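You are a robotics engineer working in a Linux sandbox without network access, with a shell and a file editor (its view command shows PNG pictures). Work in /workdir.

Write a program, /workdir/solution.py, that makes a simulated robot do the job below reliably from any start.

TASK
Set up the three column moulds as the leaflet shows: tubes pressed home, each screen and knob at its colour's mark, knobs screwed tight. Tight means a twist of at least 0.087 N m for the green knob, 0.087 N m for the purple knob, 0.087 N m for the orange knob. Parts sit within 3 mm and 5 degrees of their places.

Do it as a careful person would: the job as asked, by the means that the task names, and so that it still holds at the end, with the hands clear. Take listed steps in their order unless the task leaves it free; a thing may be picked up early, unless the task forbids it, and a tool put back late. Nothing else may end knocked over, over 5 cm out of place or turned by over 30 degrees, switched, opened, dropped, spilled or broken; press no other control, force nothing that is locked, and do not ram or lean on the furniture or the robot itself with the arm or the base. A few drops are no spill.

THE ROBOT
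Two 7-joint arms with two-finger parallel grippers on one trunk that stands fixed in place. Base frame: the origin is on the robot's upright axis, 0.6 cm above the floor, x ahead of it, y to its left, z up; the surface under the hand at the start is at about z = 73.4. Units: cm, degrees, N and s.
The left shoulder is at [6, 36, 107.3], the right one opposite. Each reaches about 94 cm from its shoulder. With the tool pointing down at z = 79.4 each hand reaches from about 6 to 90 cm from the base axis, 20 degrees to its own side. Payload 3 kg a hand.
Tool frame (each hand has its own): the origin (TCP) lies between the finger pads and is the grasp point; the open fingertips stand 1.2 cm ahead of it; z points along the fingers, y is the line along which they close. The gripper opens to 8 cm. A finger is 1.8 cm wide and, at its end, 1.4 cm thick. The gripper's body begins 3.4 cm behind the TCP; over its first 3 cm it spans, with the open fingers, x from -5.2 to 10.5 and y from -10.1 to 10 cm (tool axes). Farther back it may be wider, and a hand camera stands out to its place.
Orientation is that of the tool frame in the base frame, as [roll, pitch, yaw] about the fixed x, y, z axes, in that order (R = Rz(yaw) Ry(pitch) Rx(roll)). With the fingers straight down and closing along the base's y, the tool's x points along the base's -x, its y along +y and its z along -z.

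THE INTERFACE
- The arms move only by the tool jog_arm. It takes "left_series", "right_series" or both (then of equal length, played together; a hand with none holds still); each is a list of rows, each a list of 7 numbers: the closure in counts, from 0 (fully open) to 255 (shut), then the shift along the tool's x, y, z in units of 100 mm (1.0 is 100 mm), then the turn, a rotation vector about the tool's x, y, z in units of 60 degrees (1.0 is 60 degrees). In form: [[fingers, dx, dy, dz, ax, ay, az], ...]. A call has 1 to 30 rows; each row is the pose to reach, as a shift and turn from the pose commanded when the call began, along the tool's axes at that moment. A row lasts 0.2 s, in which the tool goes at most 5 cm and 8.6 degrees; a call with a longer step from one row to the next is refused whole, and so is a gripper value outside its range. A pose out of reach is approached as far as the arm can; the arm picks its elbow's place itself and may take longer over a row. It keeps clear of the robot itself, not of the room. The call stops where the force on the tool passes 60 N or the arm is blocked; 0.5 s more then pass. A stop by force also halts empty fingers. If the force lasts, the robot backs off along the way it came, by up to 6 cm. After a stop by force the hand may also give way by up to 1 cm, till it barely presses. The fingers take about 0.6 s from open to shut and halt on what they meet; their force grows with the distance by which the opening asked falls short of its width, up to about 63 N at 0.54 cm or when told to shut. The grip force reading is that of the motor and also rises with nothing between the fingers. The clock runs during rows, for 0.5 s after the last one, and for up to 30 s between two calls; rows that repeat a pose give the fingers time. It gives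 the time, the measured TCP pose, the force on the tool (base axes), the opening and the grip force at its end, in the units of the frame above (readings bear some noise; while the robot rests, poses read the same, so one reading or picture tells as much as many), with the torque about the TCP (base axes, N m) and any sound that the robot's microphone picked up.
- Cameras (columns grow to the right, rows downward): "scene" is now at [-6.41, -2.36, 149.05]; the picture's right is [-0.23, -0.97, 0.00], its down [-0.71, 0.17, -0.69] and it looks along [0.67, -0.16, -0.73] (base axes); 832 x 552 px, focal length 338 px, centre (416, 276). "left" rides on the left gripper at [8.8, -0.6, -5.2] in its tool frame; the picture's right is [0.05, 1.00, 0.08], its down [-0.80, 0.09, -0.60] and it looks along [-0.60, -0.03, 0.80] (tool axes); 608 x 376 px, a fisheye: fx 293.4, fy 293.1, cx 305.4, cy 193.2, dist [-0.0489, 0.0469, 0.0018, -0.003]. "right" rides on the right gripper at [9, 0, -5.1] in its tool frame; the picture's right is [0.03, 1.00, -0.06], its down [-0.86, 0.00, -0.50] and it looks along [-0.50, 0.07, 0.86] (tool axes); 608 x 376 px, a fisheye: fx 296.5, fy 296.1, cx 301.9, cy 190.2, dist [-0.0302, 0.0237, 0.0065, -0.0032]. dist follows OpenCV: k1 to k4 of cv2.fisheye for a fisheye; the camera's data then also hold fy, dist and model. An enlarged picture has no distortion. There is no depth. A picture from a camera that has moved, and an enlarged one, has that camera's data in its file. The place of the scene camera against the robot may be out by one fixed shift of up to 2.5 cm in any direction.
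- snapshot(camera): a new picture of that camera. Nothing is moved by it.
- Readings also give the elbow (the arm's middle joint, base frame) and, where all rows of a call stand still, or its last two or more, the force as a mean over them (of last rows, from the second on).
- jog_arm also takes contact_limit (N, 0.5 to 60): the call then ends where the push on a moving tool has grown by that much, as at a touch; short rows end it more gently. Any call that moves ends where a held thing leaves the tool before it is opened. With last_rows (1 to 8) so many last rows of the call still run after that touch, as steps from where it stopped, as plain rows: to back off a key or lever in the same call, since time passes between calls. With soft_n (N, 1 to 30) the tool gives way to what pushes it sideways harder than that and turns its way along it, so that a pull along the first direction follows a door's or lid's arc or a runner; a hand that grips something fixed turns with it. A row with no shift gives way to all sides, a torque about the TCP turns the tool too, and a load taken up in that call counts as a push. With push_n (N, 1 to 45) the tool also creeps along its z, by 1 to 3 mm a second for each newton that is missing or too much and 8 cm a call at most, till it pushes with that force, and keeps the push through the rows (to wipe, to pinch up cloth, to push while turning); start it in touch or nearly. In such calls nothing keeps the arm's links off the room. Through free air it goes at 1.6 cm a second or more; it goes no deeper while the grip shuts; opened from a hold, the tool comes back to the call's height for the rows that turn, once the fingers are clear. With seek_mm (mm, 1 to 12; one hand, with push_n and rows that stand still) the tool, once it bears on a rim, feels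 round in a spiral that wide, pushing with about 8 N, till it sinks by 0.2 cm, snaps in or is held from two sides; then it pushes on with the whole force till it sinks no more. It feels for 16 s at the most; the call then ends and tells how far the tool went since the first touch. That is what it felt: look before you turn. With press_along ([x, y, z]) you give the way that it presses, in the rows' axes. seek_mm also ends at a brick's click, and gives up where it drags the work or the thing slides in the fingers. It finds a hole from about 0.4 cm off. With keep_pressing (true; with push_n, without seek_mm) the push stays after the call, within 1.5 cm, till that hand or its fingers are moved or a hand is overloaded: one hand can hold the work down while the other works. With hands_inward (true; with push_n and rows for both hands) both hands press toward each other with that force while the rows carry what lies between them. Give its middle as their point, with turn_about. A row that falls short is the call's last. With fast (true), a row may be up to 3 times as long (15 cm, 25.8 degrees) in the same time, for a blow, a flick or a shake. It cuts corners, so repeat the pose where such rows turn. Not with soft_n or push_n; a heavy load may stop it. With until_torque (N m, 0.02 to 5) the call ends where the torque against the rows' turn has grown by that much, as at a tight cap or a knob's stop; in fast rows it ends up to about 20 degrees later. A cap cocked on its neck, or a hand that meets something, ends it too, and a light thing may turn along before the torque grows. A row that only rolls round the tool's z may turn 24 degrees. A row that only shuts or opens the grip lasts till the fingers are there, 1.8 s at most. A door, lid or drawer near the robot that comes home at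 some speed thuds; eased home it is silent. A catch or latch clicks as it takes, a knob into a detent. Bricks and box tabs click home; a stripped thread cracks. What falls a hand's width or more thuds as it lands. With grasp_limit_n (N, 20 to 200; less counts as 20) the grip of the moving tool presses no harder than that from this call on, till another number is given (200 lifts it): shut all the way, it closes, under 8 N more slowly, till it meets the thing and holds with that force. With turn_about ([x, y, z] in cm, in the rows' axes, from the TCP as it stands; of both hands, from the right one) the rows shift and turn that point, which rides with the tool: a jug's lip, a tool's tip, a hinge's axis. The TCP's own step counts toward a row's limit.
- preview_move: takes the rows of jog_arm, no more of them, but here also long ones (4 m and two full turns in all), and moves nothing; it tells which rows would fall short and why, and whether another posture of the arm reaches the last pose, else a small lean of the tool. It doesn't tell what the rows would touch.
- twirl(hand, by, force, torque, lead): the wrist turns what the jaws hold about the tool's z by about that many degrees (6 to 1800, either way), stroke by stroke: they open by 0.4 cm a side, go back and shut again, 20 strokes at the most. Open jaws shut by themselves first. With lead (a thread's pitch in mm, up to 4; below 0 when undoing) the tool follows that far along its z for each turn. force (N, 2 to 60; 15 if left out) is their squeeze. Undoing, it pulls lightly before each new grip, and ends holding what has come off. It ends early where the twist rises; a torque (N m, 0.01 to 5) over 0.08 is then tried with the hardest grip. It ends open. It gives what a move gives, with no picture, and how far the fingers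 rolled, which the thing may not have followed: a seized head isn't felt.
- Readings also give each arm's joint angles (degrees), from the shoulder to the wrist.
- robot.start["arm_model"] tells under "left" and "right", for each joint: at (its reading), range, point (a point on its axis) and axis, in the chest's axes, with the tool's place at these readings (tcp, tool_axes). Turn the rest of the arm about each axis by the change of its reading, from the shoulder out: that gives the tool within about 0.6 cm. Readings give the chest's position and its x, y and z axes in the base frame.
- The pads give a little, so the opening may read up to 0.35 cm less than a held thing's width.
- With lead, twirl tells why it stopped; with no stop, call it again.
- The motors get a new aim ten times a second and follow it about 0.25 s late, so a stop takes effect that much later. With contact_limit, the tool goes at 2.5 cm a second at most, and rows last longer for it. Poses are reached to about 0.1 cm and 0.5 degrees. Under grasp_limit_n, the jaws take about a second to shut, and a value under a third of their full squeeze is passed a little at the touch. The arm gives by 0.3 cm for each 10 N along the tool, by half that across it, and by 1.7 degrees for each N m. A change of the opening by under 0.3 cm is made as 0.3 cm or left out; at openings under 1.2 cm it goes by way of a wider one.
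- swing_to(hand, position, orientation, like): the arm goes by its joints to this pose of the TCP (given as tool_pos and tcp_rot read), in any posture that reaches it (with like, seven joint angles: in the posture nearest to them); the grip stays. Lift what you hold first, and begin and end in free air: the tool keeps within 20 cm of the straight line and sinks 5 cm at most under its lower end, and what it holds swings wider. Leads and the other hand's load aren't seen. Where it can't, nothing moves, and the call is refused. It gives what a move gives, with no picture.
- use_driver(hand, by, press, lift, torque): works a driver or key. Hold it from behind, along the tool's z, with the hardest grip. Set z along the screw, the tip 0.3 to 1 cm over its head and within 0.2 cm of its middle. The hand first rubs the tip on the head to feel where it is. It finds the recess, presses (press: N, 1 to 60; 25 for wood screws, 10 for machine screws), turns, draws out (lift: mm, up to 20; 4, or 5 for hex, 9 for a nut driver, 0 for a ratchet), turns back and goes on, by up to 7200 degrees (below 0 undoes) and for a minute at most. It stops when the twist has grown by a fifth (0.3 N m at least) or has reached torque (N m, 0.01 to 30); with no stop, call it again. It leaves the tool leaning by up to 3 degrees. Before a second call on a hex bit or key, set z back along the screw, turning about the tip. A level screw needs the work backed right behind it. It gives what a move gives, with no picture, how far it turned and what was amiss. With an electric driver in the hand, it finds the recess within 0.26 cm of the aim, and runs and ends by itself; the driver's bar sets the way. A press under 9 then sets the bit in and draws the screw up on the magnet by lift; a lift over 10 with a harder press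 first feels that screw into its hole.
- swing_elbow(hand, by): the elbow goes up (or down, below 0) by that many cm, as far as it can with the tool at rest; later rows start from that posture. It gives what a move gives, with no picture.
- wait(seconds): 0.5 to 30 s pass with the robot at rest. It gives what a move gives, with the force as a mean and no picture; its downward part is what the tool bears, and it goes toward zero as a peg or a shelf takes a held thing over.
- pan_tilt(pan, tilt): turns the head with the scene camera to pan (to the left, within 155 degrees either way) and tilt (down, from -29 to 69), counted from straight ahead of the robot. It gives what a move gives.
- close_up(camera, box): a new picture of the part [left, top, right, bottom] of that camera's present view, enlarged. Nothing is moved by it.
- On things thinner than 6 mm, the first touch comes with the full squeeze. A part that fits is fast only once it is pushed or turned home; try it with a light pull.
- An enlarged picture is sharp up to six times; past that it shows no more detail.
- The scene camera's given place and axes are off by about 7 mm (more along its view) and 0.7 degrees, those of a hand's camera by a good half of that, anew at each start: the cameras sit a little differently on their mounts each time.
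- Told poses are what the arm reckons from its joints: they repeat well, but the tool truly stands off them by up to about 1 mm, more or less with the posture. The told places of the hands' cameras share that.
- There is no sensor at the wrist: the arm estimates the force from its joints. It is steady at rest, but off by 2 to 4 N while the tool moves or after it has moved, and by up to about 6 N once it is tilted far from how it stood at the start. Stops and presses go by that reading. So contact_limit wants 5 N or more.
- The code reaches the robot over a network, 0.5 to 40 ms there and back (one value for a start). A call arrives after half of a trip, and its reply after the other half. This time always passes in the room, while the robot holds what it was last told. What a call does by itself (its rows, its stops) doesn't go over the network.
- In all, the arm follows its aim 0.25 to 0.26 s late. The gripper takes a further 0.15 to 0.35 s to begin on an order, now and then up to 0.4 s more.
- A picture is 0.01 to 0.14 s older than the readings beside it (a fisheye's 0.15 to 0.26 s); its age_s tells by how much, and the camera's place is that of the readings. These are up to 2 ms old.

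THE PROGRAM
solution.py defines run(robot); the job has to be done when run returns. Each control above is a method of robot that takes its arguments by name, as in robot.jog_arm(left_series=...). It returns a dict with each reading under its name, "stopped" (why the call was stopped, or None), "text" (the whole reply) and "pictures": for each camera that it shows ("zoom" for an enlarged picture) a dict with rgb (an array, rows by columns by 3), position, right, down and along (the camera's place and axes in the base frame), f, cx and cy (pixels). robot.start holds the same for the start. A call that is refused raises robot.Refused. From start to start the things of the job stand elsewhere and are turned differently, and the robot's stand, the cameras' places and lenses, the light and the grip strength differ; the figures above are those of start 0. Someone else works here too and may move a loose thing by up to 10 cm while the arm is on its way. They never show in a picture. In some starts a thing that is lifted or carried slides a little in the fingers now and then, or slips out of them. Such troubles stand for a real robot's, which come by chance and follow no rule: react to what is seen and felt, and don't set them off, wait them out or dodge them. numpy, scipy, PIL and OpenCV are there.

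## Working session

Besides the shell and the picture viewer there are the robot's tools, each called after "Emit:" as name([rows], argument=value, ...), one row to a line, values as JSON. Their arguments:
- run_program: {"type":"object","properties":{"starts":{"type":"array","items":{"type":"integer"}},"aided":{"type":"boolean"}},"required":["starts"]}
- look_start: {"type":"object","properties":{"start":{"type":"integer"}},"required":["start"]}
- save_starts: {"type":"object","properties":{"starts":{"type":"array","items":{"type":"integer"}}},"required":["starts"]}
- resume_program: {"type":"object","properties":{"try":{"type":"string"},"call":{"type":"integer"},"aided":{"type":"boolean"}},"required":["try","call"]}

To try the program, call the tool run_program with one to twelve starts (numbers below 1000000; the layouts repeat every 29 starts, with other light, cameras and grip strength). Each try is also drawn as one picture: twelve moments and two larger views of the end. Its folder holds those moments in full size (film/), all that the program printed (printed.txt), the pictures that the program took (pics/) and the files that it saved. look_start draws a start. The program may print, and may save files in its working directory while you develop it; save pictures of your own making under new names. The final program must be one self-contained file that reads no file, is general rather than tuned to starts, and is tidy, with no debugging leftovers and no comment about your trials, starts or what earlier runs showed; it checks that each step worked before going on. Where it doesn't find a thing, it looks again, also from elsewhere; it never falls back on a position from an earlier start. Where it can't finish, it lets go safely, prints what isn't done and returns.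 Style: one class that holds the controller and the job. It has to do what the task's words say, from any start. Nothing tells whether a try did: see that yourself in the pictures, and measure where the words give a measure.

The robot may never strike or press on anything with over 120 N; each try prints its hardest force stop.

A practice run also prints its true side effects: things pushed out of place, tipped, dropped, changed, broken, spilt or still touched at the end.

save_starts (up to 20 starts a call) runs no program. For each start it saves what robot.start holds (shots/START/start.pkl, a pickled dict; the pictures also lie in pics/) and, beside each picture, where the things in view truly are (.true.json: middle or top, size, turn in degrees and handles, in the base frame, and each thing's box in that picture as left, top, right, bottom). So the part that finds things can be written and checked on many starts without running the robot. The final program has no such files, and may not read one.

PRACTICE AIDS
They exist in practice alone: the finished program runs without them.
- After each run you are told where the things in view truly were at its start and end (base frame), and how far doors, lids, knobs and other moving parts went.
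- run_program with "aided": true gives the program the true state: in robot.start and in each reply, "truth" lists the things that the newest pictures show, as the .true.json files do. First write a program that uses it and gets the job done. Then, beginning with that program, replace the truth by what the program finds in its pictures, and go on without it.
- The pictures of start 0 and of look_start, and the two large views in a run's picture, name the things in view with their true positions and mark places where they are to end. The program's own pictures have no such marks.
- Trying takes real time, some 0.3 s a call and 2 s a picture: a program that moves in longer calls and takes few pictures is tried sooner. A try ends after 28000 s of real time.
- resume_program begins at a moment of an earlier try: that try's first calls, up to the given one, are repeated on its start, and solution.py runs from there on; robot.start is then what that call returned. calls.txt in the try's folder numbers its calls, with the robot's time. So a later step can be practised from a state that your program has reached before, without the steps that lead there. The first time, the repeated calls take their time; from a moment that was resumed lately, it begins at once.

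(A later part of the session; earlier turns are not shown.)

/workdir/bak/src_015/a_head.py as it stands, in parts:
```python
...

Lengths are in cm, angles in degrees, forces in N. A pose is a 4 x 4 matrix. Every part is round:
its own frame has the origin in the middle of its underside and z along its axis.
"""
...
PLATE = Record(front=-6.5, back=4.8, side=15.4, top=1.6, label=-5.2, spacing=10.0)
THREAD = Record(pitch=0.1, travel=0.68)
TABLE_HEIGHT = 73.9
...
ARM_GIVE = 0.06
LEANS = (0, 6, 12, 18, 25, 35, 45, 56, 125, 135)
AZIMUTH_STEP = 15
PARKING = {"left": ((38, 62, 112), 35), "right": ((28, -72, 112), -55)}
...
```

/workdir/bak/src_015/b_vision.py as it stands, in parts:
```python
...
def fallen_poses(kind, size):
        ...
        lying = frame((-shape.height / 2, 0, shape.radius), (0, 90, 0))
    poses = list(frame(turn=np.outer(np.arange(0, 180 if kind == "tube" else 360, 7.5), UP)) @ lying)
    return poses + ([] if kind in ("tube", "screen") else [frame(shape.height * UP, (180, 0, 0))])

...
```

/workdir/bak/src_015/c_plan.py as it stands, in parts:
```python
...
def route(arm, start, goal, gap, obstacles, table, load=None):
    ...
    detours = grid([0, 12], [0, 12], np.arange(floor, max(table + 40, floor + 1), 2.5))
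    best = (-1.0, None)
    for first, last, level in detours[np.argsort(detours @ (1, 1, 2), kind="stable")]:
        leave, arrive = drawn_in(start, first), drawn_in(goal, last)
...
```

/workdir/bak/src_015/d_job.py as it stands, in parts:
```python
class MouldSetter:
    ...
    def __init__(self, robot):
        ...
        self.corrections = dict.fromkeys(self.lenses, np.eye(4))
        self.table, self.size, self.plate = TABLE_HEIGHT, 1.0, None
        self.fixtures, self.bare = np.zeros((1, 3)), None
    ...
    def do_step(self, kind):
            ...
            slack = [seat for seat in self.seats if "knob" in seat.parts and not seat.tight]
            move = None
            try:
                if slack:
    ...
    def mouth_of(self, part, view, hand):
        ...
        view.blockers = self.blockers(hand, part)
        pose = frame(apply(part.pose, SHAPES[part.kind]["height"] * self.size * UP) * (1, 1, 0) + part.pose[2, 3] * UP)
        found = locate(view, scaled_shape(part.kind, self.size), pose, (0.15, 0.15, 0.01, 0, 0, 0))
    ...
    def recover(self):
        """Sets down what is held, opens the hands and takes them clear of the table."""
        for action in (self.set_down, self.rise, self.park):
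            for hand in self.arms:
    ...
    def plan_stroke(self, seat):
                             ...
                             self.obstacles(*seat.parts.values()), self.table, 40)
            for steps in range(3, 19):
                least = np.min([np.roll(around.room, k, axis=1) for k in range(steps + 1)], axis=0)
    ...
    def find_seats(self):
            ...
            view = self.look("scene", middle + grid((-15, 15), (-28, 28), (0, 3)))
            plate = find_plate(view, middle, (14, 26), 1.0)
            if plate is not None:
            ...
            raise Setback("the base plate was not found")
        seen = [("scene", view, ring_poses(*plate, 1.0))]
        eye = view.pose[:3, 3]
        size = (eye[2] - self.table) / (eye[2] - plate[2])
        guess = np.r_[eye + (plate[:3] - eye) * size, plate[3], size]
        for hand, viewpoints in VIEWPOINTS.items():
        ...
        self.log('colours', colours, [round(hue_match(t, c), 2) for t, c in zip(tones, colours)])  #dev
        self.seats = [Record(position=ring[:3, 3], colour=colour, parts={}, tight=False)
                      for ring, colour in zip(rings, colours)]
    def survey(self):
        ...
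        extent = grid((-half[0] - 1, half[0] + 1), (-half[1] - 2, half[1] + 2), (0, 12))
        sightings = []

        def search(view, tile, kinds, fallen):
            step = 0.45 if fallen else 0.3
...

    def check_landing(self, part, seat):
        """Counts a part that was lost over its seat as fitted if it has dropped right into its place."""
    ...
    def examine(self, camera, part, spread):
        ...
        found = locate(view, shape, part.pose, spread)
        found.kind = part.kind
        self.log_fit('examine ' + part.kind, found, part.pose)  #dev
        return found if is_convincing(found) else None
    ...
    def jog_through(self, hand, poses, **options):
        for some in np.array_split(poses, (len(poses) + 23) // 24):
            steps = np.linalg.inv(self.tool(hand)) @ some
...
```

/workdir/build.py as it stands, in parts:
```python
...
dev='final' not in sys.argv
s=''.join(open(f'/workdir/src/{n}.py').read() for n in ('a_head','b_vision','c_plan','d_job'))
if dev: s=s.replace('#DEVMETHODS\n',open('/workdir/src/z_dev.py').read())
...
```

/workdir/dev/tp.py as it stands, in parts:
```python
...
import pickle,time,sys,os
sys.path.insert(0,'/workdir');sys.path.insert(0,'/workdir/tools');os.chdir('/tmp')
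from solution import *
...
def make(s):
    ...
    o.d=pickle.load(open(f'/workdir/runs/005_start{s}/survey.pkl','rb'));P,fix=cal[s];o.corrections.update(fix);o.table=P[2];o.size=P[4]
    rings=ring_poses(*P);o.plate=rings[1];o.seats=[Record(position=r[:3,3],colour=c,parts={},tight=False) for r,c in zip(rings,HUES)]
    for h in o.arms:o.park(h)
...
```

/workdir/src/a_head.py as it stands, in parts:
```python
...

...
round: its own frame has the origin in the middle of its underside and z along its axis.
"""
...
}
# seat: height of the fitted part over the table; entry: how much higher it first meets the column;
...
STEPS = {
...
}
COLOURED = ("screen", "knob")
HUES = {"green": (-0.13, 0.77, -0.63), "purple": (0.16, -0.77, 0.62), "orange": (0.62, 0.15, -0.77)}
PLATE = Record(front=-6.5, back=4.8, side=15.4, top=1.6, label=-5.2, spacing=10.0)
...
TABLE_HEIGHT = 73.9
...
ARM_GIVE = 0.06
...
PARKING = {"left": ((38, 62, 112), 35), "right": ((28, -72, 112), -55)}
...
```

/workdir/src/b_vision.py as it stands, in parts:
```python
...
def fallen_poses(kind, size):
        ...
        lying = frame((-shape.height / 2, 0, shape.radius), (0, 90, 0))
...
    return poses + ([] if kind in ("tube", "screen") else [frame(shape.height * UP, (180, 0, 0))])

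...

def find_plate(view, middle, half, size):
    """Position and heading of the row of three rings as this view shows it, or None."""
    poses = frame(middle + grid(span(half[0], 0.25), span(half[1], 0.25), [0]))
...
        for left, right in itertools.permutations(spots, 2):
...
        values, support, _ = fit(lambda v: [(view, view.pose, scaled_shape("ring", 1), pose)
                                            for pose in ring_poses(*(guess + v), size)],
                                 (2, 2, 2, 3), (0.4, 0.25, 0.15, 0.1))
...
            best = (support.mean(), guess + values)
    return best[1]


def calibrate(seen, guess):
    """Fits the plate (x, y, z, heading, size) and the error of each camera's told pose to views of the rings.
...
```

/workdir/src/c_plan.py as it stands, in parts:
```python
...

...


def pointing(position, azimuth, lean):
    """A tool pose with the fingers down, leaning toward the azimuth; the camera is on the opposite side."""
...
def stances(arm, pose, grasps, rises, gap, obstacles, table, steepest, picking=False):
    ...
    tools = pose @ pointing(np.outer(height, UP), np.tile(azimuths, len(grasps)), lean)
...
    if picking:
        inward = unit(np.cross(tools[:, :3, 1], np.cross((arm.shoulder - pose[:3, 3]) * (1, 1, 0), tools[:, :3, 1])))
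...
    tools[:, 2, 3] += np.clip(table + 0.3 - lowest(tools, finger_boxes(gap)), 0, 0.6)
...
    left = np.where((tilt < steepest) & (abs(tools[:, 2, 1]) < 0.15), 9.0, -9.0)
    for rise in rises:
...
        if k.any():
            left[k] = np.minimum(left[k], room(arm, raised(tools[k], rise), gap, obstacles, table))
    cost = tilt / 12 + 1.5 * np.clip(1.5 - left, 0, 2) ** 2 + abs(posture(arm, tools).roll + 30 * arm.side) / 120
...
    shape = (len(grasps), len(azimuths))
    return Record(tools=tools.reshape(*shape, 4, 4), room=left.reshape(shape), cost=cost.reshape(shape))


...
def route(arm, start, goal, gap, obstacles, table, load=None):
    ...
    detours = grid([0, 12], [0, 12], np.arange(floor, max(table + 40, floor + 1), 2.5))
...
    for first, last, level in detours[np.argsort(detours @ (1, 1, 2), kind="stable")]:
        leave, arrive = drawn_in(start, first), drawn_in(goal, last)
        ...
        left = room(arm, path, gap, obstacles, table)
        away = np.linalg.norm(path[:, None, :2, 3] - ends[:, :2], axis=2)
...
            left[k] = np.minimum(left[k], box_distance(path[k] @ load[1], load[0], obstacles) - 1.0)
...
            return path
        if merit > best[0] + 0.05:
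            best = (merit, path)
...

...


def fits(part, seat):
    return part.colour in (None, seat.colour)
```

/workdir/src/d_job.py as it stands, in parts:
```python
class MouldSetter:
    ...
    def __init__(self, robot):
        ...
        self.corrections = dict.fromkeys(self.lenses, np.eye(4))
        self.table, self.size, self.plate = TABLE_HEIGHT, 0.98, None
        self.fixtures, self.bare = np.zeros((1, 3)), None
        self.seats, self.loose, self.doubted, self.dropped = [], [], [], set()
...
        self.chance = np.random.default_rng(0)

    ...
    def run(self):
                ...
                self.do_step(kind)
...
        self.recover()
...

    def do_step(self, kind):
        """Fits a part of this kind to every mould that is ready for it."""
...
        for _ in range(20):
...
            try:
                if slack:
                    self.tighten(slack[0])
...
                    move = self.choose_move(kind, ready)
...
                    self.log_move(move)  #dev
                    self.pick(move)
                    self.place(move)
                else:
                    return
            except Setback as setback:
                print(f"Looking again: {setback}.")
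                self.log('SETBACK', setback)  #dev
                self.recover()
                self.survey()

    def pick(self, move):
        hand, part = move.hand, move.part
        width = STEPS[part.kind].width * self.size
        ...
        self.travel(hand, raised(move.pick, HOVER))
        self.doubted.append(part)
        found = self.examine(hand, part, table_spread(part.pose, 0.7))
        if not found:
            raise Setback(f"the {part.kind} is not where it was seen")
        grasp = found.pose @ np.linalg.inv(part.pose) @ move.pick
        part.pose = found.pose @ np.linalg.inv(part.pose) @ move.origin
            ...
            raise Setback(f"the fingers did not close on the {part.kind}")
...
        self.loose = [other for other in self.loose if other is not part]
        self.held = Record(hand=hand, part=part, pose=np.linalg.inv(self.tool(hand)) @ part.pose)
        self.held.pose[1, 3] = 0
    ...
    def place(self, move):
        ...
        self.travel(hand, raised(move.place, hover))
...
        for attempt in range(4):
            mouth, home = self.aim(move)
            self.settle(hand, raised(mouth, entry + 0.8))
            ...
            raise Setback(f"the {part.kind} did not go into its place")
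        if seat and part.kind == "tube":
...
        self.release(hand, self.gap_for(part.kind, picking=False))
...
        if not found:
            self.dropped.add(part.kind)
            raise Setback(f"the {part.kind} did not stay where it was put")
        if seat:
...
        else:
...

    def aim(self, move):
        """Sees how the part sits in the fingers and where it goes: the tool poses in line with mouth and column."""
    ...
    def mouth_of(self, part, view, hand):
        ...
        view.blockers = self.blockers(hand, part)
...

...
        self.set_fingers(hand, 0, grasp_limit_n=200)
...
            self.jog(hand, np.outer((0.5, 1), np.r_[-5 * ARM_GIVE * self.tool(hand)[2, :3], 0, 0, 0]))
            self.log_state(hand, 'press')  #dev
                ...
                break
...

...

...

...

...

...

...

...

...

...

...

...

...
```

View /workdir/runs/015_start0/film.png

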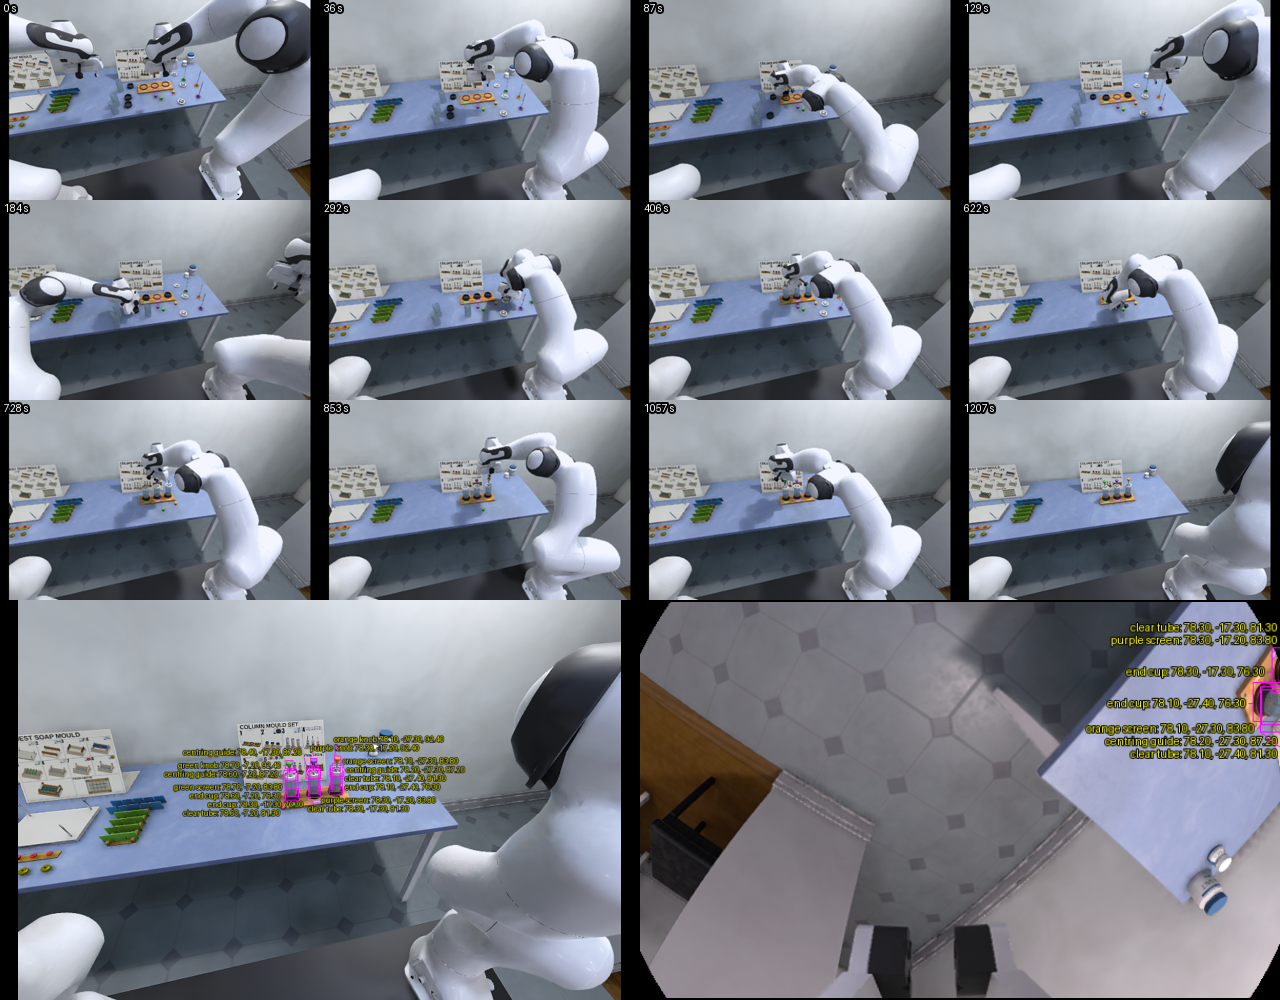

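```bash
cd /workdir && git init -q . 2>/dev/null; mkdir -p bak && cp -r src bak/src_015 && cat > tools/ed.py <<'E'
def edit(name,*pairs):
    f=f'/workdir/src/{name}.py';s=open(f).read()
    for a,b in zip(pairs[::2],pairs[1::2]):
        if isinstance(a,tuple):
            assert s.count(a[0])==1,('start',a[0],s.count(a[0]));i=s.index(a[0]);j=s.index(a[1],i+1);s=s[:i]+b+s[j:]
        else:
            assert s.count(a)==1,(a,s.count(a));s=s.replace(a,b)
    open(f,'w').write(s)
E
python3 - <<'E'
import sys;sys.path.insert(0,'/workdir/tools')
from ed import edit
edit('a_head',
('# seat: height of','COLOURED ='),'''# seat: height of the fitted part over the table; entry: how much higher it first meets the column;
# play: how far off the column's axis it may look when it is home; width: where the fingers take it;
# grips: heights on its axis for the grasp point, the best first.
STEPS = {
    "cup": Record(seat=1.6, entry=0.9, play=0.3, width=5.82, grips=(2.6, 1.8, 0.8)),
    "tube": Record(seat=2.1, entry=2.1, play=0.4, width=5.0, grips=(10.2,)),
    "screen": Record(seat=2.05, entry=11.55, play=0.5, width=0.6, grips=(14.9, 7.0)),
    "guide": Record(seat=12.7, entry=5.9, play=0.45, width=5.82, grips=(1.7, 0.3)),
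    "knob": Record(seat=18.25, entry=0.4, play=1.2, width=2.7, grips=(2.0, 0.8)),
}
''',
'THREAD = Record(pitch=0.1, travel=0.68)','THREAD = Record(pitch=0.1, travel=0.66, tight=0.087)',
'Lengths are in cm, angles in degrees, forces in N. A pose is a 4 x 4 matrix. Every part is round:\nits own frame',
'Lengths are in cm, angles in degrees, forces in N, twists in N m. A pose is a 4 x 4 matrix. Every part is\nround: its own frame',
'LEANS = (0, 6, 12, 18, 25, 35, 45, 56, 125, 135)\nAZIMUTH_STEP = 15','LEANS = (0, 6, 12, 18, 25, 30, 35, 40, 45, 56, 125, 135)\nAZIMUTH_STEP = 7.5\n# How much of its margins the hand may give up to get at an awkward part.\nSQUEEZE = 0.35')

edit('b_vision',
('def find_plate','def calibrate'),'''def find_plate(view, middle, half, size):
    """Position and heading of the row of three rings as this view shows it, or None."""
    poses = frame(middle + grid(span(half[0], 0.25), span(half[1], 0.25), [0]))
    eye, guesses, best = view.pose[:3, 3], [], (0.68, None)
    for scale in (0.94, 1.0, 1.06):
        spots = [pose[:3, 3] for pose in peaks(match(view, scaled_shape("ring", scale * size), poses, 0.3), poses, 9, 3)]
        for left, right in itertools.permutations(spots, 2):
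            centre, (dx, dy, _) = (left + right) / 2, left - right
            looks = np.hypot(dx, dy) / (2 * PLATE.spacing * size)
            if dy > 0 and abs(looks - 1) < 0.15 and min(np.linalg.norm(spots - centre, axis=1)) < 1:
                guesses.append(np.r_[eye + (centre - eye) / looks, np.degrees(np.arctan2(-dx, dy))])
    for guess in guesses:
        values, support, _ = fit(lambda v: [(view, view.pose, scaled_shape("ring", 1), pose)
                                            for pose in ring_poses(*(guess + v), size)],
                                 (2, 2, 2, 3), (0.4, 0.25, 0.15, 0.1))
        if support.mean() > best[0] and support.min() > 0.5:
            best = (support.mean(), guess + values)
    return best[1]


''',
'''    poses = list(frame(turn=np.outer(np.arange(0, 180 if kind == "tube" else 360, 7.5), UP)) @ lying)
''','''    headings = np.arange(0, {"tube": 180, "guide": 0}.get(kind, 360), 7.5)
    poses = [frame(turn=heading * UP) @ lying for heading in headings]
''')

edit('c_plan',
'def pointing(','''def within_reach(arm, tools):
    """The tool poses, drawn in where they would straighten the arm, since a straight elbow may lock."""
    lack = np.maximum(0.12 - posture(arm, tools).stretch, 0)
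    return frame(lack[:, None] * unit(arm.shoulder - tools[:, :3, 3])) @ tools


def pointing(''',
('    if picking:\n        # Near','    shape = (len(grasps)'),'''    # Near the end of the arm's reach or near the table, the tips of the pads take the part.
    if picking:
        inward = unit(np.cross(tools[:, :3, 1], np.cross((arm.shoulder - pose[:3, 3]) * (1, 1, 0), tools[:, :3, 1])))
        tools[:, :3, 3] += inward * (np.clip(1.3 - posture(arm, tools).stretch, 0, 0.65) * (abs(lean) > 25))[:, None]
    tools[:, 2, 3] += np.clip(table + 0.3 - lowest(tools, finger_boxes(gap)), 0, 0.6)
    tilt, least = angle_between(tools[:, :3, 2], -UP), -SQUEEZE if picking else 0
    left = np.where((tilt < steepest) & (abs(tools[:, 2, 1]) < 0.15), 9.0, -9.0)
    for rise in rises:
        k = left > least
        if k.any():
            left[k] = np.minimum(left[k], room(arm, raised(tools[k], rise), gap, obstacles, table))
    cost = tilt / 12 + 1.5 * np.clip(1.5 - left, 0, 2) ** 2 + abs(posture(arm, tools).roll + 30 * arm.side) / 120
    cost = np.where(left > least, cost + 20 * np.maximum(-left, 0), np.inf)
''',
'''room=left.reshape(shape),
                  cost=np.where(left > 0, cost, np.inf).reshape(shape))''','room=left.reshape(shape), cost=cost.reshape(shape))',
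'    best = (-1.0, None)\n','    at_ends = np.clip(room(arm, np.array([start, goal]), gap, obstacles, table), -SQUEEZE, 0) - 0.02\n    best = (-0.7, None)\n',
('        away = np.linalg.norm(path','        if merit > best[0] + 0.05'),'''        away = np.linalg.norm(path[:, None, :2, 3] - ends[:, :2], axis=2)
        if load and left.min() > -1:
            k = np.convolve(away.min(1) > 0.1, np.ones(3))[1:-1] > 0
            left[k] = np.minimum(left[k], box_distance(path[k] @ load[1], load[0], obstacles) - 1.0)
        wanted = np.minimum((at_ends + away / 4).min(1), 1.0)
        merit = ((left - wanted) / (1 + np.maximum(wanted, 0))).min()
        if merit > 0:
            return path
''')

edit('d_job',
'        self.held = None\n        self.chance','        self.held, self.hardest_push, self.snaps = None, 45, 0\n        self.chance',
'''        except Setback as setback:
            print(f"Stopped: {setback}.")''','''        except Exception as error:
            print(f"Stopped: {error}.")
            import traceback; traceback.print_exc(); self.log('CRASH', traceback.format_exc())  #dev''',
('    def do_step','    def pick('),'''    def do_step(self, kind):
        """Fits a part of this kind to every mould that is ready for it."""
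        at_a_loss = 0
        for _ in range(20):
            ready = [seat for seat in self.seats if next_kind(seat) == kind]
            slack = [seat for seat in self.seats if "knob" in seat.parts and not seat.tight and seat.tries < 3]
            move = None
            try:
                if slack:
                    self.tighten(slack[0])
                elif ready and at_a_loss < 3:
                    at_a_loss += 1
                    move = self.choose_move(kind, ready)
                    at_a_loss = 0
                    self.log_move(move)  #dev
                    self.pick(move)
                    self.place(move)
                else:
                    return
            except Setback as setback:
                print(f"Looking again: {setback}.")
                self.log('SETBACK', setback)  #dev
                self.recover()
                self.survey()

'''.replace("            move = None\n",""),
('        found = self.examine(hand, part, table_spread(part.pose, 0.7))\n        if not found:','        grasp = found.pose'),
'''        self.doubted.append(part)
        found = self.examine(hand, part, table_spread(part.pose, 0.7))
        if not found:
            raise Setback(f"the {part.kind} is not where it was seen")
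''',
'''        self.loose = [other for other in self.loose if other is not part]
        self.held = Record''','''        self.doubted.pop()
        self.loose = [other for other in self.loose if other is not part]
        self.held = Record''',
'        for attempt in range(4):\n            mouth','        snaps = self.snaps\n        for attempt in range(4):\n            mouth',
('        if seat and part.kind == "tube":\n            self.press_home','    def aim('),'''        if seat and part.kind == "tube":
            self.press_home(hand, idle, snaps)
            seat.pressed = True
        self.release(hand, self.gap_for(part.kind, picking=False))
        found = self.find_fitted(hand, seat) if seat else self.examine(hand, part, table_spread(part.pose, 0.7))
        if not found:
            self.dropped.add(part.kind)
            raise Setback(f"the {part.kind} did not stay where it was put")
        if seat:
            seat.parts[part.kind] = found
        else:
            self.loose.append(found)

''',
('        pose = frame(apply(part.pose, SHAPES[part.kind]["height"]','    def feel_top'),'''        found = locate(view, scaled_shape(part.kind, self.size), part.pose, (0.15, 0.15, 0.01, 0, 0, 0))
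        self.log_fit('mouth ' + part.kind, found, part.pose)  #dev
        if found.support < 0.4 or np.linalg.norm(found.pose[:3, 3] - part.pose[:3, 3]) > 0.5:
            return part.pose[:2, 3]
        return (found.pose[:2, 3] + part.pose[:2, 3]) / 2

    def press_home(self, hand, idle, snaps):
        """Pushes the held tube harder step by step till it has snapped in or the push is beyond what any fit needs."""
        self.set_fingers(hand, 0, grasp_limit_n=200)
        for _ in range(22):
            snapped = self.snaps > snaps
            self.jog(hand, np.outer((0.5, 1), np.r_[-5 * ARM_GIVE * self.tool(hand)[2, :3], 0, 0, 0]))
            self.log_state(hand, 'press')  #dev
            if snapped or self.force(hand) - idle > 49:
                break
        self.unload(hand, idle)

    def tighten(self, seat):
        """Runs a knob down and tightens it, till it sinks no more and the twist is more than the task asks.

        Only friction keeps the screen from turning along, so the push on the knob sets the twist that it gets.
        """
        seat.tries += 1
        stroke = self.plan_stroke(seat)
        self.log('stroke', stroke.hand, stroke.angle, stroke.tool[:3, 2])  #dev
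        self.travel(stroke.hand, raised(stroke.tool, HOVER))
        knob = seat.parts.pop("knob")
        self.dropped.add("knob")
        running = self.turn_knob(stroke, 360 * THREAD.travel / THREAD.pitch, 15, readings=2)
        free, top = np.mean(running[:round(0.8 * len(running))]), self.feel_top(stroke)
        for push, wanted in [(36, 2 * THREAD.tight)] + [(45, 1.3 * THREAD.tight)] * 2 + [(45, THREAD.tight)] * 4:
            twist = np.mean(self.turn_knob(stroke, 400, push, readings=6)) - free
            before, top = top, self.feel_top(stroke)
            self.log('TWIST %.3f push %d top %.2f sank %.2f' % (twist, min(push, self.hardest_push), (top - self.table) / self.size, before - top))  #dev
            screwed_on = top < self.points_of(knob)[:, 2].max() - THREAD.travel / 2
            seat.tight = screwed_on and before - top < THREAD.pitch / 2 and twist > wanted
            if seat.tight:
                break
        seat.parts["knob"] = knob
        self.follow(stroke.hand, straight(self.tool(stroke.hand), raised(stroke.tool, HOVER), 1.5))
        if not seat.tight:
            raise Setback(f"the {seat.colour} knob did not get tight")
        print(f"The {seat.colour} knob is tight, with a twist of about {twist:.2f} N m.")

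    def turn_knob(self, stroke, angle, push, readings):
        """Turns a knob by at least an angle under a push; gives the last twists that were read in each stroke."""
        hand, axis, twists = stroke.hand, -stroke.tool[2, :3].round(6), []
        steps = max(int(stroke.angle / (22 if axis[2] == 1 else 8)) + 1, readings)
        rows = np.outer(np.arange(1, steps + 1) / steps * stroke.angle, np.r_[0, 0, 0, axis])
        pieces = [np.vstack([np.zeros((3, 6)), rows[:steps - readings + 1]])] + [rows[:1]] * (readings - 1)
        self.set_fingers(hand, self.gap_for("knob", picking=False))
        for _ in range(int(np.ceil(angle / stroke.angle))):
            self.settle(hand, stroke.tool, 0.12)
            idle, force = self.force(hand), min(push, self.hardest_push)
            self.set_fingers(hand, 0, grasp_limit_n=200)
            self.log_state(hand, 'regrip')  #dev
            if self.gap(hand) < 0.8 * STEPS["knob"].width * self.size:
                raise Setback("the knob is not between the fingers")
            if push > 15: self.push(hand, np.zeros((3, 6)), force); self.log_state(hand, 'still %d' % force)  #dev
            for piece in pieces:
                self.push(hand, piece, min(force, self.hardest_push))
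                self.log_state(hand, 'turned %d' % force)  #dev
                twists.append(self.state[f"{hand}_wrist_torque"][2])
                if self.tool(hand)[2, 3] < stroke.tool[2, 3] - 0.6:
                    # The pads slide down the knob under this push.
                    self.hardest_push = max(force - 5, 20)
            self.unload(hand, idle)
            self.set_fingers(hand, self.gap_for("knob", picking=False))
            self.jog(hand, -rows)
        return twists

''',
'for action in (self.set_down, self.rise, self.park):','for action in (self.set_down, self.rise, self.park, self.swing_clear):',
'    def release(self','''    def swing_clear(self, hand):
        """Parks an arm that is caught in an awkward posture, by way of the posture it started in."""
        if not self.is_parked(hand):
            place = self.tool(hand)[:3, 3]
            place += 12 * unit(self.arms[hand].shoulder - place) + max(self.table + 32 - place[2], 0) * UP
            self.call("swing_to", hand=hand, position=place.tolist(), orientation=self.state[f"{hand}_tcp_rot"],
                      like=self.robot.start[f"{hand}_joint angles"])
            self.park(hand)

    def release(self''',
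('            for steps in range(3, 19):','        if best.cost == np.inf'),'''            for angle in range(45, 271, 15):
                least = np.min([np.roll(around.room, k, axis=1) for k in range(int(angle / AZIMUTH_STEP) + 1)], axis=0)
                costs = 600 / angle + abs(grasps[:, 1:]) / 8 + 1.5 * np.clip(1.5 - least, 0, 2) ** 2 + (hand == "left")
                costs[(least <= 0) | (grasps[:, 1:] != 0) & (angle > 195)] = np.inf
                k = np.unravel_index(costs.argmin(), costs.shape)
                if costs[k] < best.cost:
                    best = Record(cost=costs[k], hand=hand, tool=around.tools[k], angle=angle)
''',
'plate = find_plate(view, middle, (14, 26), 1.0)','plate = find_plate(view, middle, (14, 26), self.size)',
'ring_poses(*plate, 1.0))]','ring_poses(*plate, self.size))]',
'size = (eye[2] - self.table) / (eye[2] - plate[2])\n        guess = np.r_[eye + (plate[:3] - eye) * size, plate[3], size]',
'size = self.size * (eye[2] - self.table) / (eye[2] - plate[2])\n        guess = np.r_[eye + (plate[:3] - eye) * size / self.size, plate[3], size]',
'TABLE_HEIGHT, 1.0, None','TABLE_HEIGHT, 0.98, None',
'parts={}, tight=False)','parts={}, pressed=False, tight=False, tries=0)',
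'        sightings = []\n\n        def search','        sightings = [found for seat in self.seats if next_kind(seat) in self.dropped for found in self.find_on(seat)]\n\n        def search',
'        self.log_survey(missing)  #dev\n','''        self.log_survey(missing)  #dev
        for seat, part in itertools.product(self.seats, self.loose):
            if self.sits_home(part, seat) and (part.kind != "tube" or seat.pressed):
                seat.parts[part.kind] = part
                self.loose = [other for other in self.loose if other is not part]
''',
('    def check_landing','    def examine'),'''    def find_fitted(self, camera, seat):
        """The sighting of a mould's next part in its place, or None."""
        part = self.next_part(seat)
        found = self.examine(camera, part, (STEPS[part.kind].play / 2,) * 2 + (0, 0, 0, 0))
        return found if found and self.sits_home(found, seat) else None

    def find_on(self, seat):
        """What the head sees of a mould's next part, in its place or caught on the way there."""
        found = self.find_fitted("scene", seat) or self.examine("scene", self.next_part(seat, 0.8),
                                                                (0.1, 0.1, 0.4, 4, 4, 0))
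        return [found] if found else []

    def next_part(self, seat, height=0.0):
        kind = next_kind(seat)
        return Record(kind=kind, colour=seat.colour if kind in COLOURED else None,
                      pose=raised(self.home_of(kind, seat), height))

    def sits_home(self, part, seat):
        miss = part.pose[:3, 3] - self.home_of(part.kind, seat)[:3, 3]
        return (part.kind == next_kind(seat) and np.linalg.norm(miss) < STEPS[part.kind].play
                and angle_between(part.pose[:3, 2], UP) < 3)

''',
'        found.kind = part.kind\n','        found.kind, found.colour = part.kind, part.colour\n',
'        self.state.update(reply)\n','        self.state.update(reply)\n        self.snaps += any("heard" in line and "snap" in line for line in reply["text"].splitlines())\n',
('        for some in np.array_split(poses, (len','        return None\n\n    def follow'),'''        for some in np.array_split(within_reach(self.arms[hand], poses), (len(poses) + 23) // 24):
            steps = np.linalg.inv(self.tool(hand)) @ some
            stopped = self.jog(hand, np.c_[steps[:, :3, 3], turn_of(steps)], **options)
            if stopped or np.linalg.norm(self.tool(hand)[:3, 3] - some[-1, :3, 3]) > 1.2:
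                return stopped or "it fell short"
''')
edit('c_plan','def fits(part, seat):','''def next_kind(seat):
    return next((kind for kind in STEPS if kind not in seat.parts), None)


def fits(part, seat):''')
E
rm -rf .git; python3 build.py; grep -n "tube.*rim\|part.pose = self.tool(hand) @ self.held.pose" src/d_job.py
```

```text
1419 lines
274:            self.held.part.pose = self.tool(hand) @ self.held.pose
```

```bash
cd /workdir && python3 - <<'E'
import sys;sys.path.insert(0,'/workdir/tools')
from ed import edit
edit('d_job',
'''        pose[:2, 3] = seat.parts["knob"].pose[:2, 3]
''','',
'''            for kind in kinds:
                view.blockers''','''            if fallen and self.bare is not None:
                spots = spots[cKDTree(self.bare).query(spots)[0] < 7]
            for kind in kinds if len(spots) else ():
                view.blockers''',
'''            if all(cKDTree(axis(other)).query(axis(sighting))[0].min()
                   > max(STEPS[sighting.kind].width, STEPS[other.kind].width, 2) / 2 for other in distinct):
''','''            if trust(sighting) > 0.36 and not any(overlap(sighting, other) for other in distinct):
''',
'''        distinct = [part for seat''','''        def overlap(one, other):
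            apart = cKDTree(axis(one)).query(axis(other))[0].min()
            return apart < max(STEPS[one.kind].width, STEPS[other.kind].width, 2) / 2

        distinct = [part for seat''')
E
grep -n -A22 "def sort_out" src/d_job.py
```

```text
509:    def sort_out(self, sightings, wanted):
510-        """The best sightings that do not overlap each other or a fitted part, as many of each sort as are wanted."""
511-        def axis(part):
512-            return apply(part.pose, np.outer(np.linspace(0, SHAPES[part.kind]["height"] * self.size, 9), UP))
513-
514-        def trust(sighting):
515-            return sighting.support - 0.1 * sum(part.kind == sighting.kind and abs(axis(part) - axis(sighting)).max() < 1
516-                                                for part in self.doubted)
517-
518-        def overlap(one, other):
519-            apart = cKDTree(axis(one)).query(axis(other))[0].min()
520-            return apart < max(STEPS[one.kind].width, STEPS[other.kind].width, 2) / 2
521-
522-        distinct = [part for seat in self.seats for part in seat.parts.values()]
523-        fitted = len(distinct)
524-        for sighting in sorted(sightings, key=lambda one: (0.4 - trust(one)) * one.length ** 0.7):
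525-            if trust(sighting) > 0.36 and not any(overlap(sighting, other) for other in distinct):
526-                distinct.append(sighting)
527-        ranked = sorted(distinct[fitted:], key=trust, reverse=True)
528-        return [part for sort, count in wanted.items()
529-                for part in [one for one in ranked if (one.kind, one.colour) == sort][:count]]
530-
531-    def map_fixtures(self):
```

```bash
cd /workdir && python3 - <<'E'
import sys;sys.path.insert(0,'/workdir/tools')
from ed import edit
edit('d_job',
('    def sort_out','    def map_fixtures'),'''    def sort_out(self, sightings, wanted):
        """The best sightings that do not overlap each other, as many of each sort as are wanted."""
        def trust(sighting):
            axis = axis_of(sighting, self.size)
            return sighting.support - 0.1 * sum(abs(axis_of(part, self.size) - axis).max() < 1
                                                for part in self.doubted if part.kind == sighting.kind)

        distinct = []
        for sighting in sorted(sightings, key=lambda one: (0.4 - trust(one)) * one.length ** 0.7):
            if trust(sighting) > 0.36 and not overlaps(sighting, distinct, self.size):
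                distinct.append(sighting)
        distinct.sort(key=trust, reverse=True)
        return [part for sort, count in wanted.items()
                for part in [one for one in distinct if (one.kind, one.colour) == sort][:count]]

''',
'                sightings.extend(find_parts(view, kind, self.size, spots, rests, step))',
'''                sightings.extend(found for found in find_parts(view, kind, self.size, spots, rests, step)
                                 if not overlaps(found, self.fitted(), self.size))''',
'''    def parts(self):
        return self.loose + [part for seat in self.seats for part in seat.parts.values()]
''','''    def fitted(self):
        return [part for seat in self.seats for part in seat.parts.values()]

    def parts(self):
        return self.loose + self.fitted()
''')
edit('b_vision','def ring_poses','''def axis_of(part, size):
    return apply(part.pose, np.outer(np.linspace(0, SHAPES[part.kind]["height"] * size, 9), UP))


def overlaps(part, others, size):
    axis = cKDTree(axis_of(part, size))
    return any(axis.query(axis_of(other, size))[0].min() < max(STEPS[part.kind].width, STEPS[other.kind].width, 2) / 2
               for other in others)


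def ring_poses''')
E
python3 build.py; cat > dev/tq.py <<'E'
# symbolic planning from the first state dump of runs
import sys;sys.path.insert(0,'/workdir/dev')
from util import *
from tp import Off
import warnings;warnings.filterwarnings('ignore')
for run in sys.argv[1:]:
    fs=sorted(glob.glob('/workdir/'+run+'/state_*.pkl'))
    if not fs: continue
    o=state(fs[0],Off);o.rows=0;o.shifts=[];o.hist='';o.quiet=len(sys.argv)>2;t0=time.time()
    for s in o.seats: s.tries=0;s.pressed=False
    try:
        for k in STEPS:o.do_step(k)
    except RuntimeError as e: print('FAIL',e)
    print(run[5:],o.hist,o.shifts,'rows',o.rows,'%.0fs'%(time.time()-t0))
E
(python3 dev/tq.py runs/015_start* > /tmp/a.txt 2>&1 &) ; cat > /tmp/t.py <<'E'
import sys;sys.path.insert(0,'/workdir/dev')
from util import *
for run in sorted(glob.glob('/workdir/runs/015_start*')):
    fs=list(zooms(run).values());v=make_view(pic(fs[0]),np.eye(4));t0=time.time()
    p=find_plate(v,np.array([78,-16,73.9]),(14,26),0.98);eye=v.pose[:3,3];k=(eye[2]-73.9)/(eye[2]-p[2]);g=eye+(p[:3]-eye)*k
    print(run[-7:],g,round(k*.98,3),[find_plate(make_view(pic(f),np.eye(4)),g,(8,18),.98*k) is not None for f in fs[1:9]],round(time.time()-t0))
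E
python3 /tmp/t.py; sleep 150; cat /tmp/a.txt
```

```text
1430 lines
_start0 [ 79.62 -17.83  73.9 ] 1.021 [True, True, True, True, True, True, True, True] 3
_start1 [ 83.87 -14.87  73.9 ] 0.952 [True, True, True, True, True, False, True, True] 4
start10 [ 83.15 -14.7   73.9 ] 1.043 [True, True, True, True, True, True, True, True] 4
start11 [ 79.73 -19.41  73.9 ] 0.988 [True, True, True, True, True, True, True, True] 3
start13 [ 76.25 -26.33  73.9 ] 0.973 [True, True, True, True, True, True, True, True] 3
start14 [ 83.58 -12.85  73.9 ] 0.95 [True, True, True, True, True, True, True, True] 4
start15 [ 79.12 -17.61  73.9 ] 0.947 [True, True, True, True, True, True, True, True] 3
start17 [ 81.71 -18.21  73.9 ] 1.043 [True, True, True, True, True, True, True, True] 3
start19 [ 81.41 -18.2   73.9 ] 0.945 [True, True, True, True, True, True, True, True] 4
_start6 [ 84.88 -13.89  73.9 ] 0.95 [True, True, True, True, True, True, False, True] 4
_start7 [ 77.44 -24.84  73.9 ] 1.004 [True, True, True, True, True, True, True, True] 4
_start8 [ 84.4  -11.23  73.9 ] 1.033 [True, True, True, True, True, True, True, True] 4
```

```bash
cd /workdir && sleep 60; cat /tmp/a.txt; pgrep -f tq.py
```

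```text
015_start0 c0/0 c0/0 cL40/40 c0/0 g45/45 t0/0 t0/0 tL0/0 t0/0 s0/0 s0/0 s6/6 g0/0 g0/0 g0/0 k0/0 [r270/0] k0/0 [r270/0] k0/0 [r270/0]  ['cup', 'guide', 'tube'] rows 908 40s
015_start1 c0/0 c12/12 c18/18 t0/0 t6/6 tL25/25 s6/6 s12/12 s30/30 s6/6 g0/0 g6/6 gL12/12 g12/12 k0/0 [r270/0] k6/6 [r270/0] k12/12 [r75/12]  ['screen', 'guide'] rows 796 25s
015_start10 g40/40 c0/0 c0/0 c12/12 t0/0 t6/6 tL25/25 s0/0 s6/6 s12/12 g0/0 g0/0 gL25/25 k0/0 [r270/0] k6/6 [r270/0] k12/12 [r105/18]  ['guide'] rows 833 24s
015_start11 k40/40 c0/0 c0/0 c6/6 t0/0 t12/12 tL30/30 t0/0 s0/0 s6/6 s12/12 g0/0 g0/0 g0/0 k0/0 [r270/0] k6/6 [r270/0] k6/6 [r270/0]  ['knob', 'tube'] rows 851 26s
015_start13 c0/0 c0/0 c30/30 c0/0 t0/0 t6/6 tL35/35 t0/0 s0/0 s0/0 s25/25 g0/0 g0/0 g0/0 k0/0 [r270/0] k0/0 [r270/0] k0/0 [r270/0]  ['cup', 'tube'] rows 806 25s
015_start14 c0/0 c0/0 c12/12 t0/0 t25/25 tL35/35 t0/0 s0/0 s12/12 s35/35 s6/6 g0/0 g18/18 gL6/6 g0/0 k0/0 [r270/0] k6/6 [r270/0] k12/12 [r75/12]  ['tube', 'screen', 'guide'] rows 830 25s
015_start15 gL30/30 c0/0 c0/0 c0/0 t0/0 tL18/18 tL0/0 t0/0 s0/0 s6/6 s18/18 g0/0 g0/0 g0/0 k0/0 [r270/0] k0/0 [r270/0] k0/0 [r270/0]  ['guide', 'tube'] rows 811 28s
015_start17 c0/0 c6/6 cL25/25 c0/0 t0/0 t18/18 tL30/30 t0/0 s0/0 s0/0 s12/12 g0/0 g0/0 g6/6 k0/0 [r270/0] k0/0 [r270/0] k6/6 [r135/6]  ['cup', 'tube'] rows 851 26s
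015_start19 c0/0 c12/12 cL18/18 c6/6 t0/0 t18/18 tL0/0 t0/0 s0/0 s12/12 s18/18 g0/0 g0/0 g6/6 k0/0 [r270/0] k0/0 [r270/0] k6/6 [r120/6]  ['cup', 'tube'] rows 800 26s
015_start7 c0/0 c0/0 c0/0 k12/12 t0/0 t0/0 tL25/25 t0/0 g6/6 s0/0 s12/12 s12/12 g0/0 g0/0 g0/0 k0/0 [r270/0] k0/0 [r270/0] k0/0 [r270/0]  ['knob', 'tube', 'guide'] rows 866 28s
015_start8 c25/25 c0/0 c6/6 c12/12 t0/0 t18/18 tL0/0 t0/0 s12/12 s18/18 s40/40 s6/6 g0/0 g6/6 gL18/18 k0/0 [r270/0] k6/6 [r135/6] k12/12 [r90/18]  ['cup', 'tube', 'screen'] rows 819 27s
```

```bash
cd /workdir && python3 - <<'E'
import sys;sys.path.insert(0,'/workdir/tools')
from ed import edit
edit('d_job',
('        move = self.plan_fetch([part for part in self.loose if self.gets','        if not move:\n            raise Setback(f"there is no clear way to take'),
'''        move = first_roomy(self.fetches([part for part in self.loose if self.gets_shut_off(part, kind)]))
        if move:
            return move
        parts = [part for part in self.loose if part.kind == kind and any(fits(part, seat) for seat in seats)]
        moves = [self.plan_move(part, [(self.home_of(kind, seat), seat) for seat in seats if fits(part, seat)])
                 for part in parts]
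        move = first_roomy(itertools.chain(sorted(filter(None, moves), key=lambda one: one.cost), self.fetches(parts)))
''',
('    def plan_fetch','    def pick_stances'),'''    def fetches(self, parts):
        """Moves that stand one of the parts on a free spot, then moves that take a neighbour out of its way."""
        for part, keep_free in itertools.chain([(part, []) for part in parts], *map(self.hindrances, parts)):
            spots = self.free_spots(part, keep_free)
            move = self.plan_move(part, [(frame(spot), None) for spot in spots])
            if not move and part.pose[2, 2] < 0.9:
                on_side = fallen_poses(part.kind, self.size)[:-1:12]
                move = self.plan_move(part, [(frame(spot) @ rest, None) for spot in spots[:2] for rest in on_side])
            if move:
                yield move

    def hindrances(self, part):
        """The loose parts that stand in the way of this part's best grasp, each with points that mark that way."""
        options = {hand: self.pick_stances(hand, part, part.pose, self.obstacles(*self.loose)) for hand in self.arms}
        hand = min(options, key=lambda name: options[name].cost.min())
        arm, k, gap = self.arms[hand], options[hand].cost.argmin(), self.gap_for(part.kind, picking=True)
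        if np.isfinite(options[hand].cost).any():
            tools = raised(options[hand].tools.reshape(-1, 4, 4)[k], np.array([0, HOVER]))
            lane = [*apply(tools[0], circle(9, -8)), *posture(arm, tools).balls[0]]
            needed = min(options[hand].room.flat[k], 0) - 0.01
            for other in self.loose:
                if other is not part and room(arm, tools, gap, self.points_of(other), self.table).min() < needed:
                    yield other, lane

''',
'''                if cost < (best.cost if best else np.inf):
                    best = Record(cost=cost, hand=hand, part=part, origin=origin, goal=goal, seat=seat,
                                  pick=picks.tools[usable[k], picks.cost[usable[k]].argmin()],
''','''                if cost < (best.cost if best else np.inf):
                    stance = usable[k], picks.cost[usable[k]].argmin()
                    best = Record(cost=cost, hand=hand, part=part, origin=origin, goal=goal, seat=seat,
                                  pick=picks.tools[stance], room=picks.room[stance],
''')
edit('c_plan','def next_kind','''def first_roomy(moves):
    """The first move that needs no squeezing in; failing that, the first of all, or None."""
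    first = None
    for move in moves:
        if move.room >= 0:
            return move
        first = first or move
    return first


def next_kind''')
edit('z_dev',"'cost %.1f' % m.cost","'cost %.1f room %.2f' % (m.cost, m.room)")
E
python3 build.py; (python3 dev/tq.py runs/015_start* > /tmp/a.txt 2>&1 &) ; sed -i 's/parts={},tight=False)/parts={},tight=False,tries=0,pressed=False)/' dev/tp.py; python3 dev/tp.py 2 3 4 5 6 9 12 18; while pgrep -f tq.py >/dev/null; do sleep 5; done; cat /tmp/a.txt | sed 's/\[r[0-9/]*\]//g'
```

```text
1441 lines
2 c0/0 c0/0 c45/45 c0/0 t0/0 t6/6 tL6/6 t0/0 s0/0 s6/6 s18/18 g0/0 g0/0 g0/0 k0/0 [r270/0] k0/0 [r270/0] k0/0 [r270/0]  ['cup', 'tube'] rows 822 34s
3 c0/0 c12/12 c25/25 t18/18 tL0/0 t0/0 tL6/6 t0/0 s0/0 s0/0 s6/6 g0/0 g0/0 g6/6 k0/0 [r270/0] k0/0 [r270/0] k6/6 [r270/0]  ['tube', 'tube'] rows 877 31s
4 c0/0 c0/0 cL18/18 t0/0 t6/6 tL18/18 t0/0 s6/6 s18/18 sL18/18 g0/0 g0/0 g12/12 k0/0 [r270/0] k0/0 [r270/0] k12/12 [r90/12]  ['tube'] rows 854 31s
5 c0/0 c0/0 cL6/6 k0/0 t0/0 t18/18 tL6/6 s0/0 s12/12 s25/25 g0/0 g0/0 gL12/12 k0/0 [r270/0] k6/6 [r270/0] k12/12 [l105/12]  ['knob'] rows 916 37s
6 tL45/45 c6/6 c6/6 cL25/25 t0/0 t0/0 tL25/25 s0/0 s6/6 s12/12 g0/0 g0/0 g12/12 k0/0 [r270/0] k6/6 [r270/0] k12/12 [r75/12]  ['tube'] rows 938 33s
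9 c0/0 c0/0 c6/6 t0/0 tL25/25 tL0/0 t0/0 s0/0 s12/12 s12/12 g0/0 g0/0 gL18/18 g6/6 k0/0 [r270/0] k6/6 [r135/12] k6/6 [r270/0]  ['tube', 'guide'] rows 800 34s
12 c0/0 c0/0 c18/18 t0/0 t0/0 t12/12 s0/0 s25/25 sL25/25 g0/0 g0/0 g6/6 k0/0 [r270/0] k0/0 [r270/0] k6/6 [r90/12]  [] rows 701 30s
18 c0/0 c0/0 c6/6 g25/25 t0/0 t18/18 tL18/18 s0/0 s12/12 s30/30 s0/0 g0/0 g0/0 g18/18 k0/0 [r270/0] k0/0 [r270/0] k6/6 [r120/6]  ['guide', 'screen'] rows 787 34s
015_start0 c0/0 c0/0 cL40/40 c0/0 s0/0 g35/35 t0/0 t0/0 tL0/0 t0/0 s0/0 s0/0 s6/6 g0/0 g0/0 g0/0 k0/0  k0/0  k0/0   ['cup', 'screen', 'guide', 'tube'] rows 946 34s
015_start1 c0/0 c12/12 c18/18 t0/0 t6/6 tL25/25 s6/6 s12/12 s30/30 s6/6 g0/0 g6/6 gL12/12 g12/12 k0/0  k6/6  k12/12   ['screen', 'guide'] rows 796 27s
015_start10 g40/40 c0/0 c0/0 c12/12 t0/0 t6/6 tL25/25 s0/0 s6/6 s12/12 g0/0 g0/0 gL25/25 k0/0  k6/6  k12/12   ['guide'] rows 833 26s
015_start11 k40/40 c0/0 c0/0 c6/6 t0/0 t12/12 tL30/30 t0/0 s0/0 s6/6 s12/12 g0/0 g0/0 g0/0 k0/0  k6/6  k6/6   ['knob', 'tube'] rows 851 26s
015_start13 c0/0 c0/0 c30/30 c0/0 t0/0 t6/6 tL35/35 t0/0 s0/0 s0/0 s25/25 g0/0 g0/0 g0/0 k0/0  k0/0  k0/0   ['cup', 'tube'] rows 806 26s
015_start14 c0/0 c0/0 c12/12 t0/0 t25/25 tL35/35 t0/0 s0/0 s12/12 s35/35 s6/6 g0/0 g18/18 gL6/6 g0/0 k0/0  k6/6  k12/12   ['tube', 'screen', 'guide'] rows 830 27s
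015_start15 gL30/30 c0/0 c0/0 c0/0 t0/0 tL18/18 tL0/0 t0/0 s0/0 s6/6 s18/18 g0/0 g0/0 g0/0 k0/0  k0/0  k0/0   ['guide', 'tube'] rows 811 30s
015_start17 c0/0 c6/6 tL30/30 tL0/0 cL25/25 c0/0 t0/0 t0/0 t0/0 s0/0 s0/0 s12/12 g0/0 g0/0 g6/6 k0/0  k0/0  k6/6   ['tube', 'tube', 'cup'] rows 832 34s
015_start19 c0/0 c12/12 cL18/18 c6/6 t0/0 t18/18 tL0/0 t0/0 s0/0 s12/12 s18/18 g0/0 g0/0 g6/6 k0/0  k0/0  k6/6   ['cup', 'tube'] rows 800 29s
015_start7 c0/0 c0/0 c0/0 k12/12 t0/0 t0/0 tL25/25 t0/0 g6/6 s0/0 s12/12 s12/12 g0/0 g0/0 g0/0 k0/0  k0/0  k0/0   ['knob', 'tube', 'guide'] rows 866 30s
015_start8 c25/25 c0/0 c6/6 cL0/0 c12/12 t0/0 t18/18 tL0/0 t0/0 s12/12 s18/18 s40/40 s6/6 g0/0 g6/6 gL18/18 k0/0  k6/6  k12/12   ['cup', 'cup', 'tube', 'screen'] rows 966 32s
```

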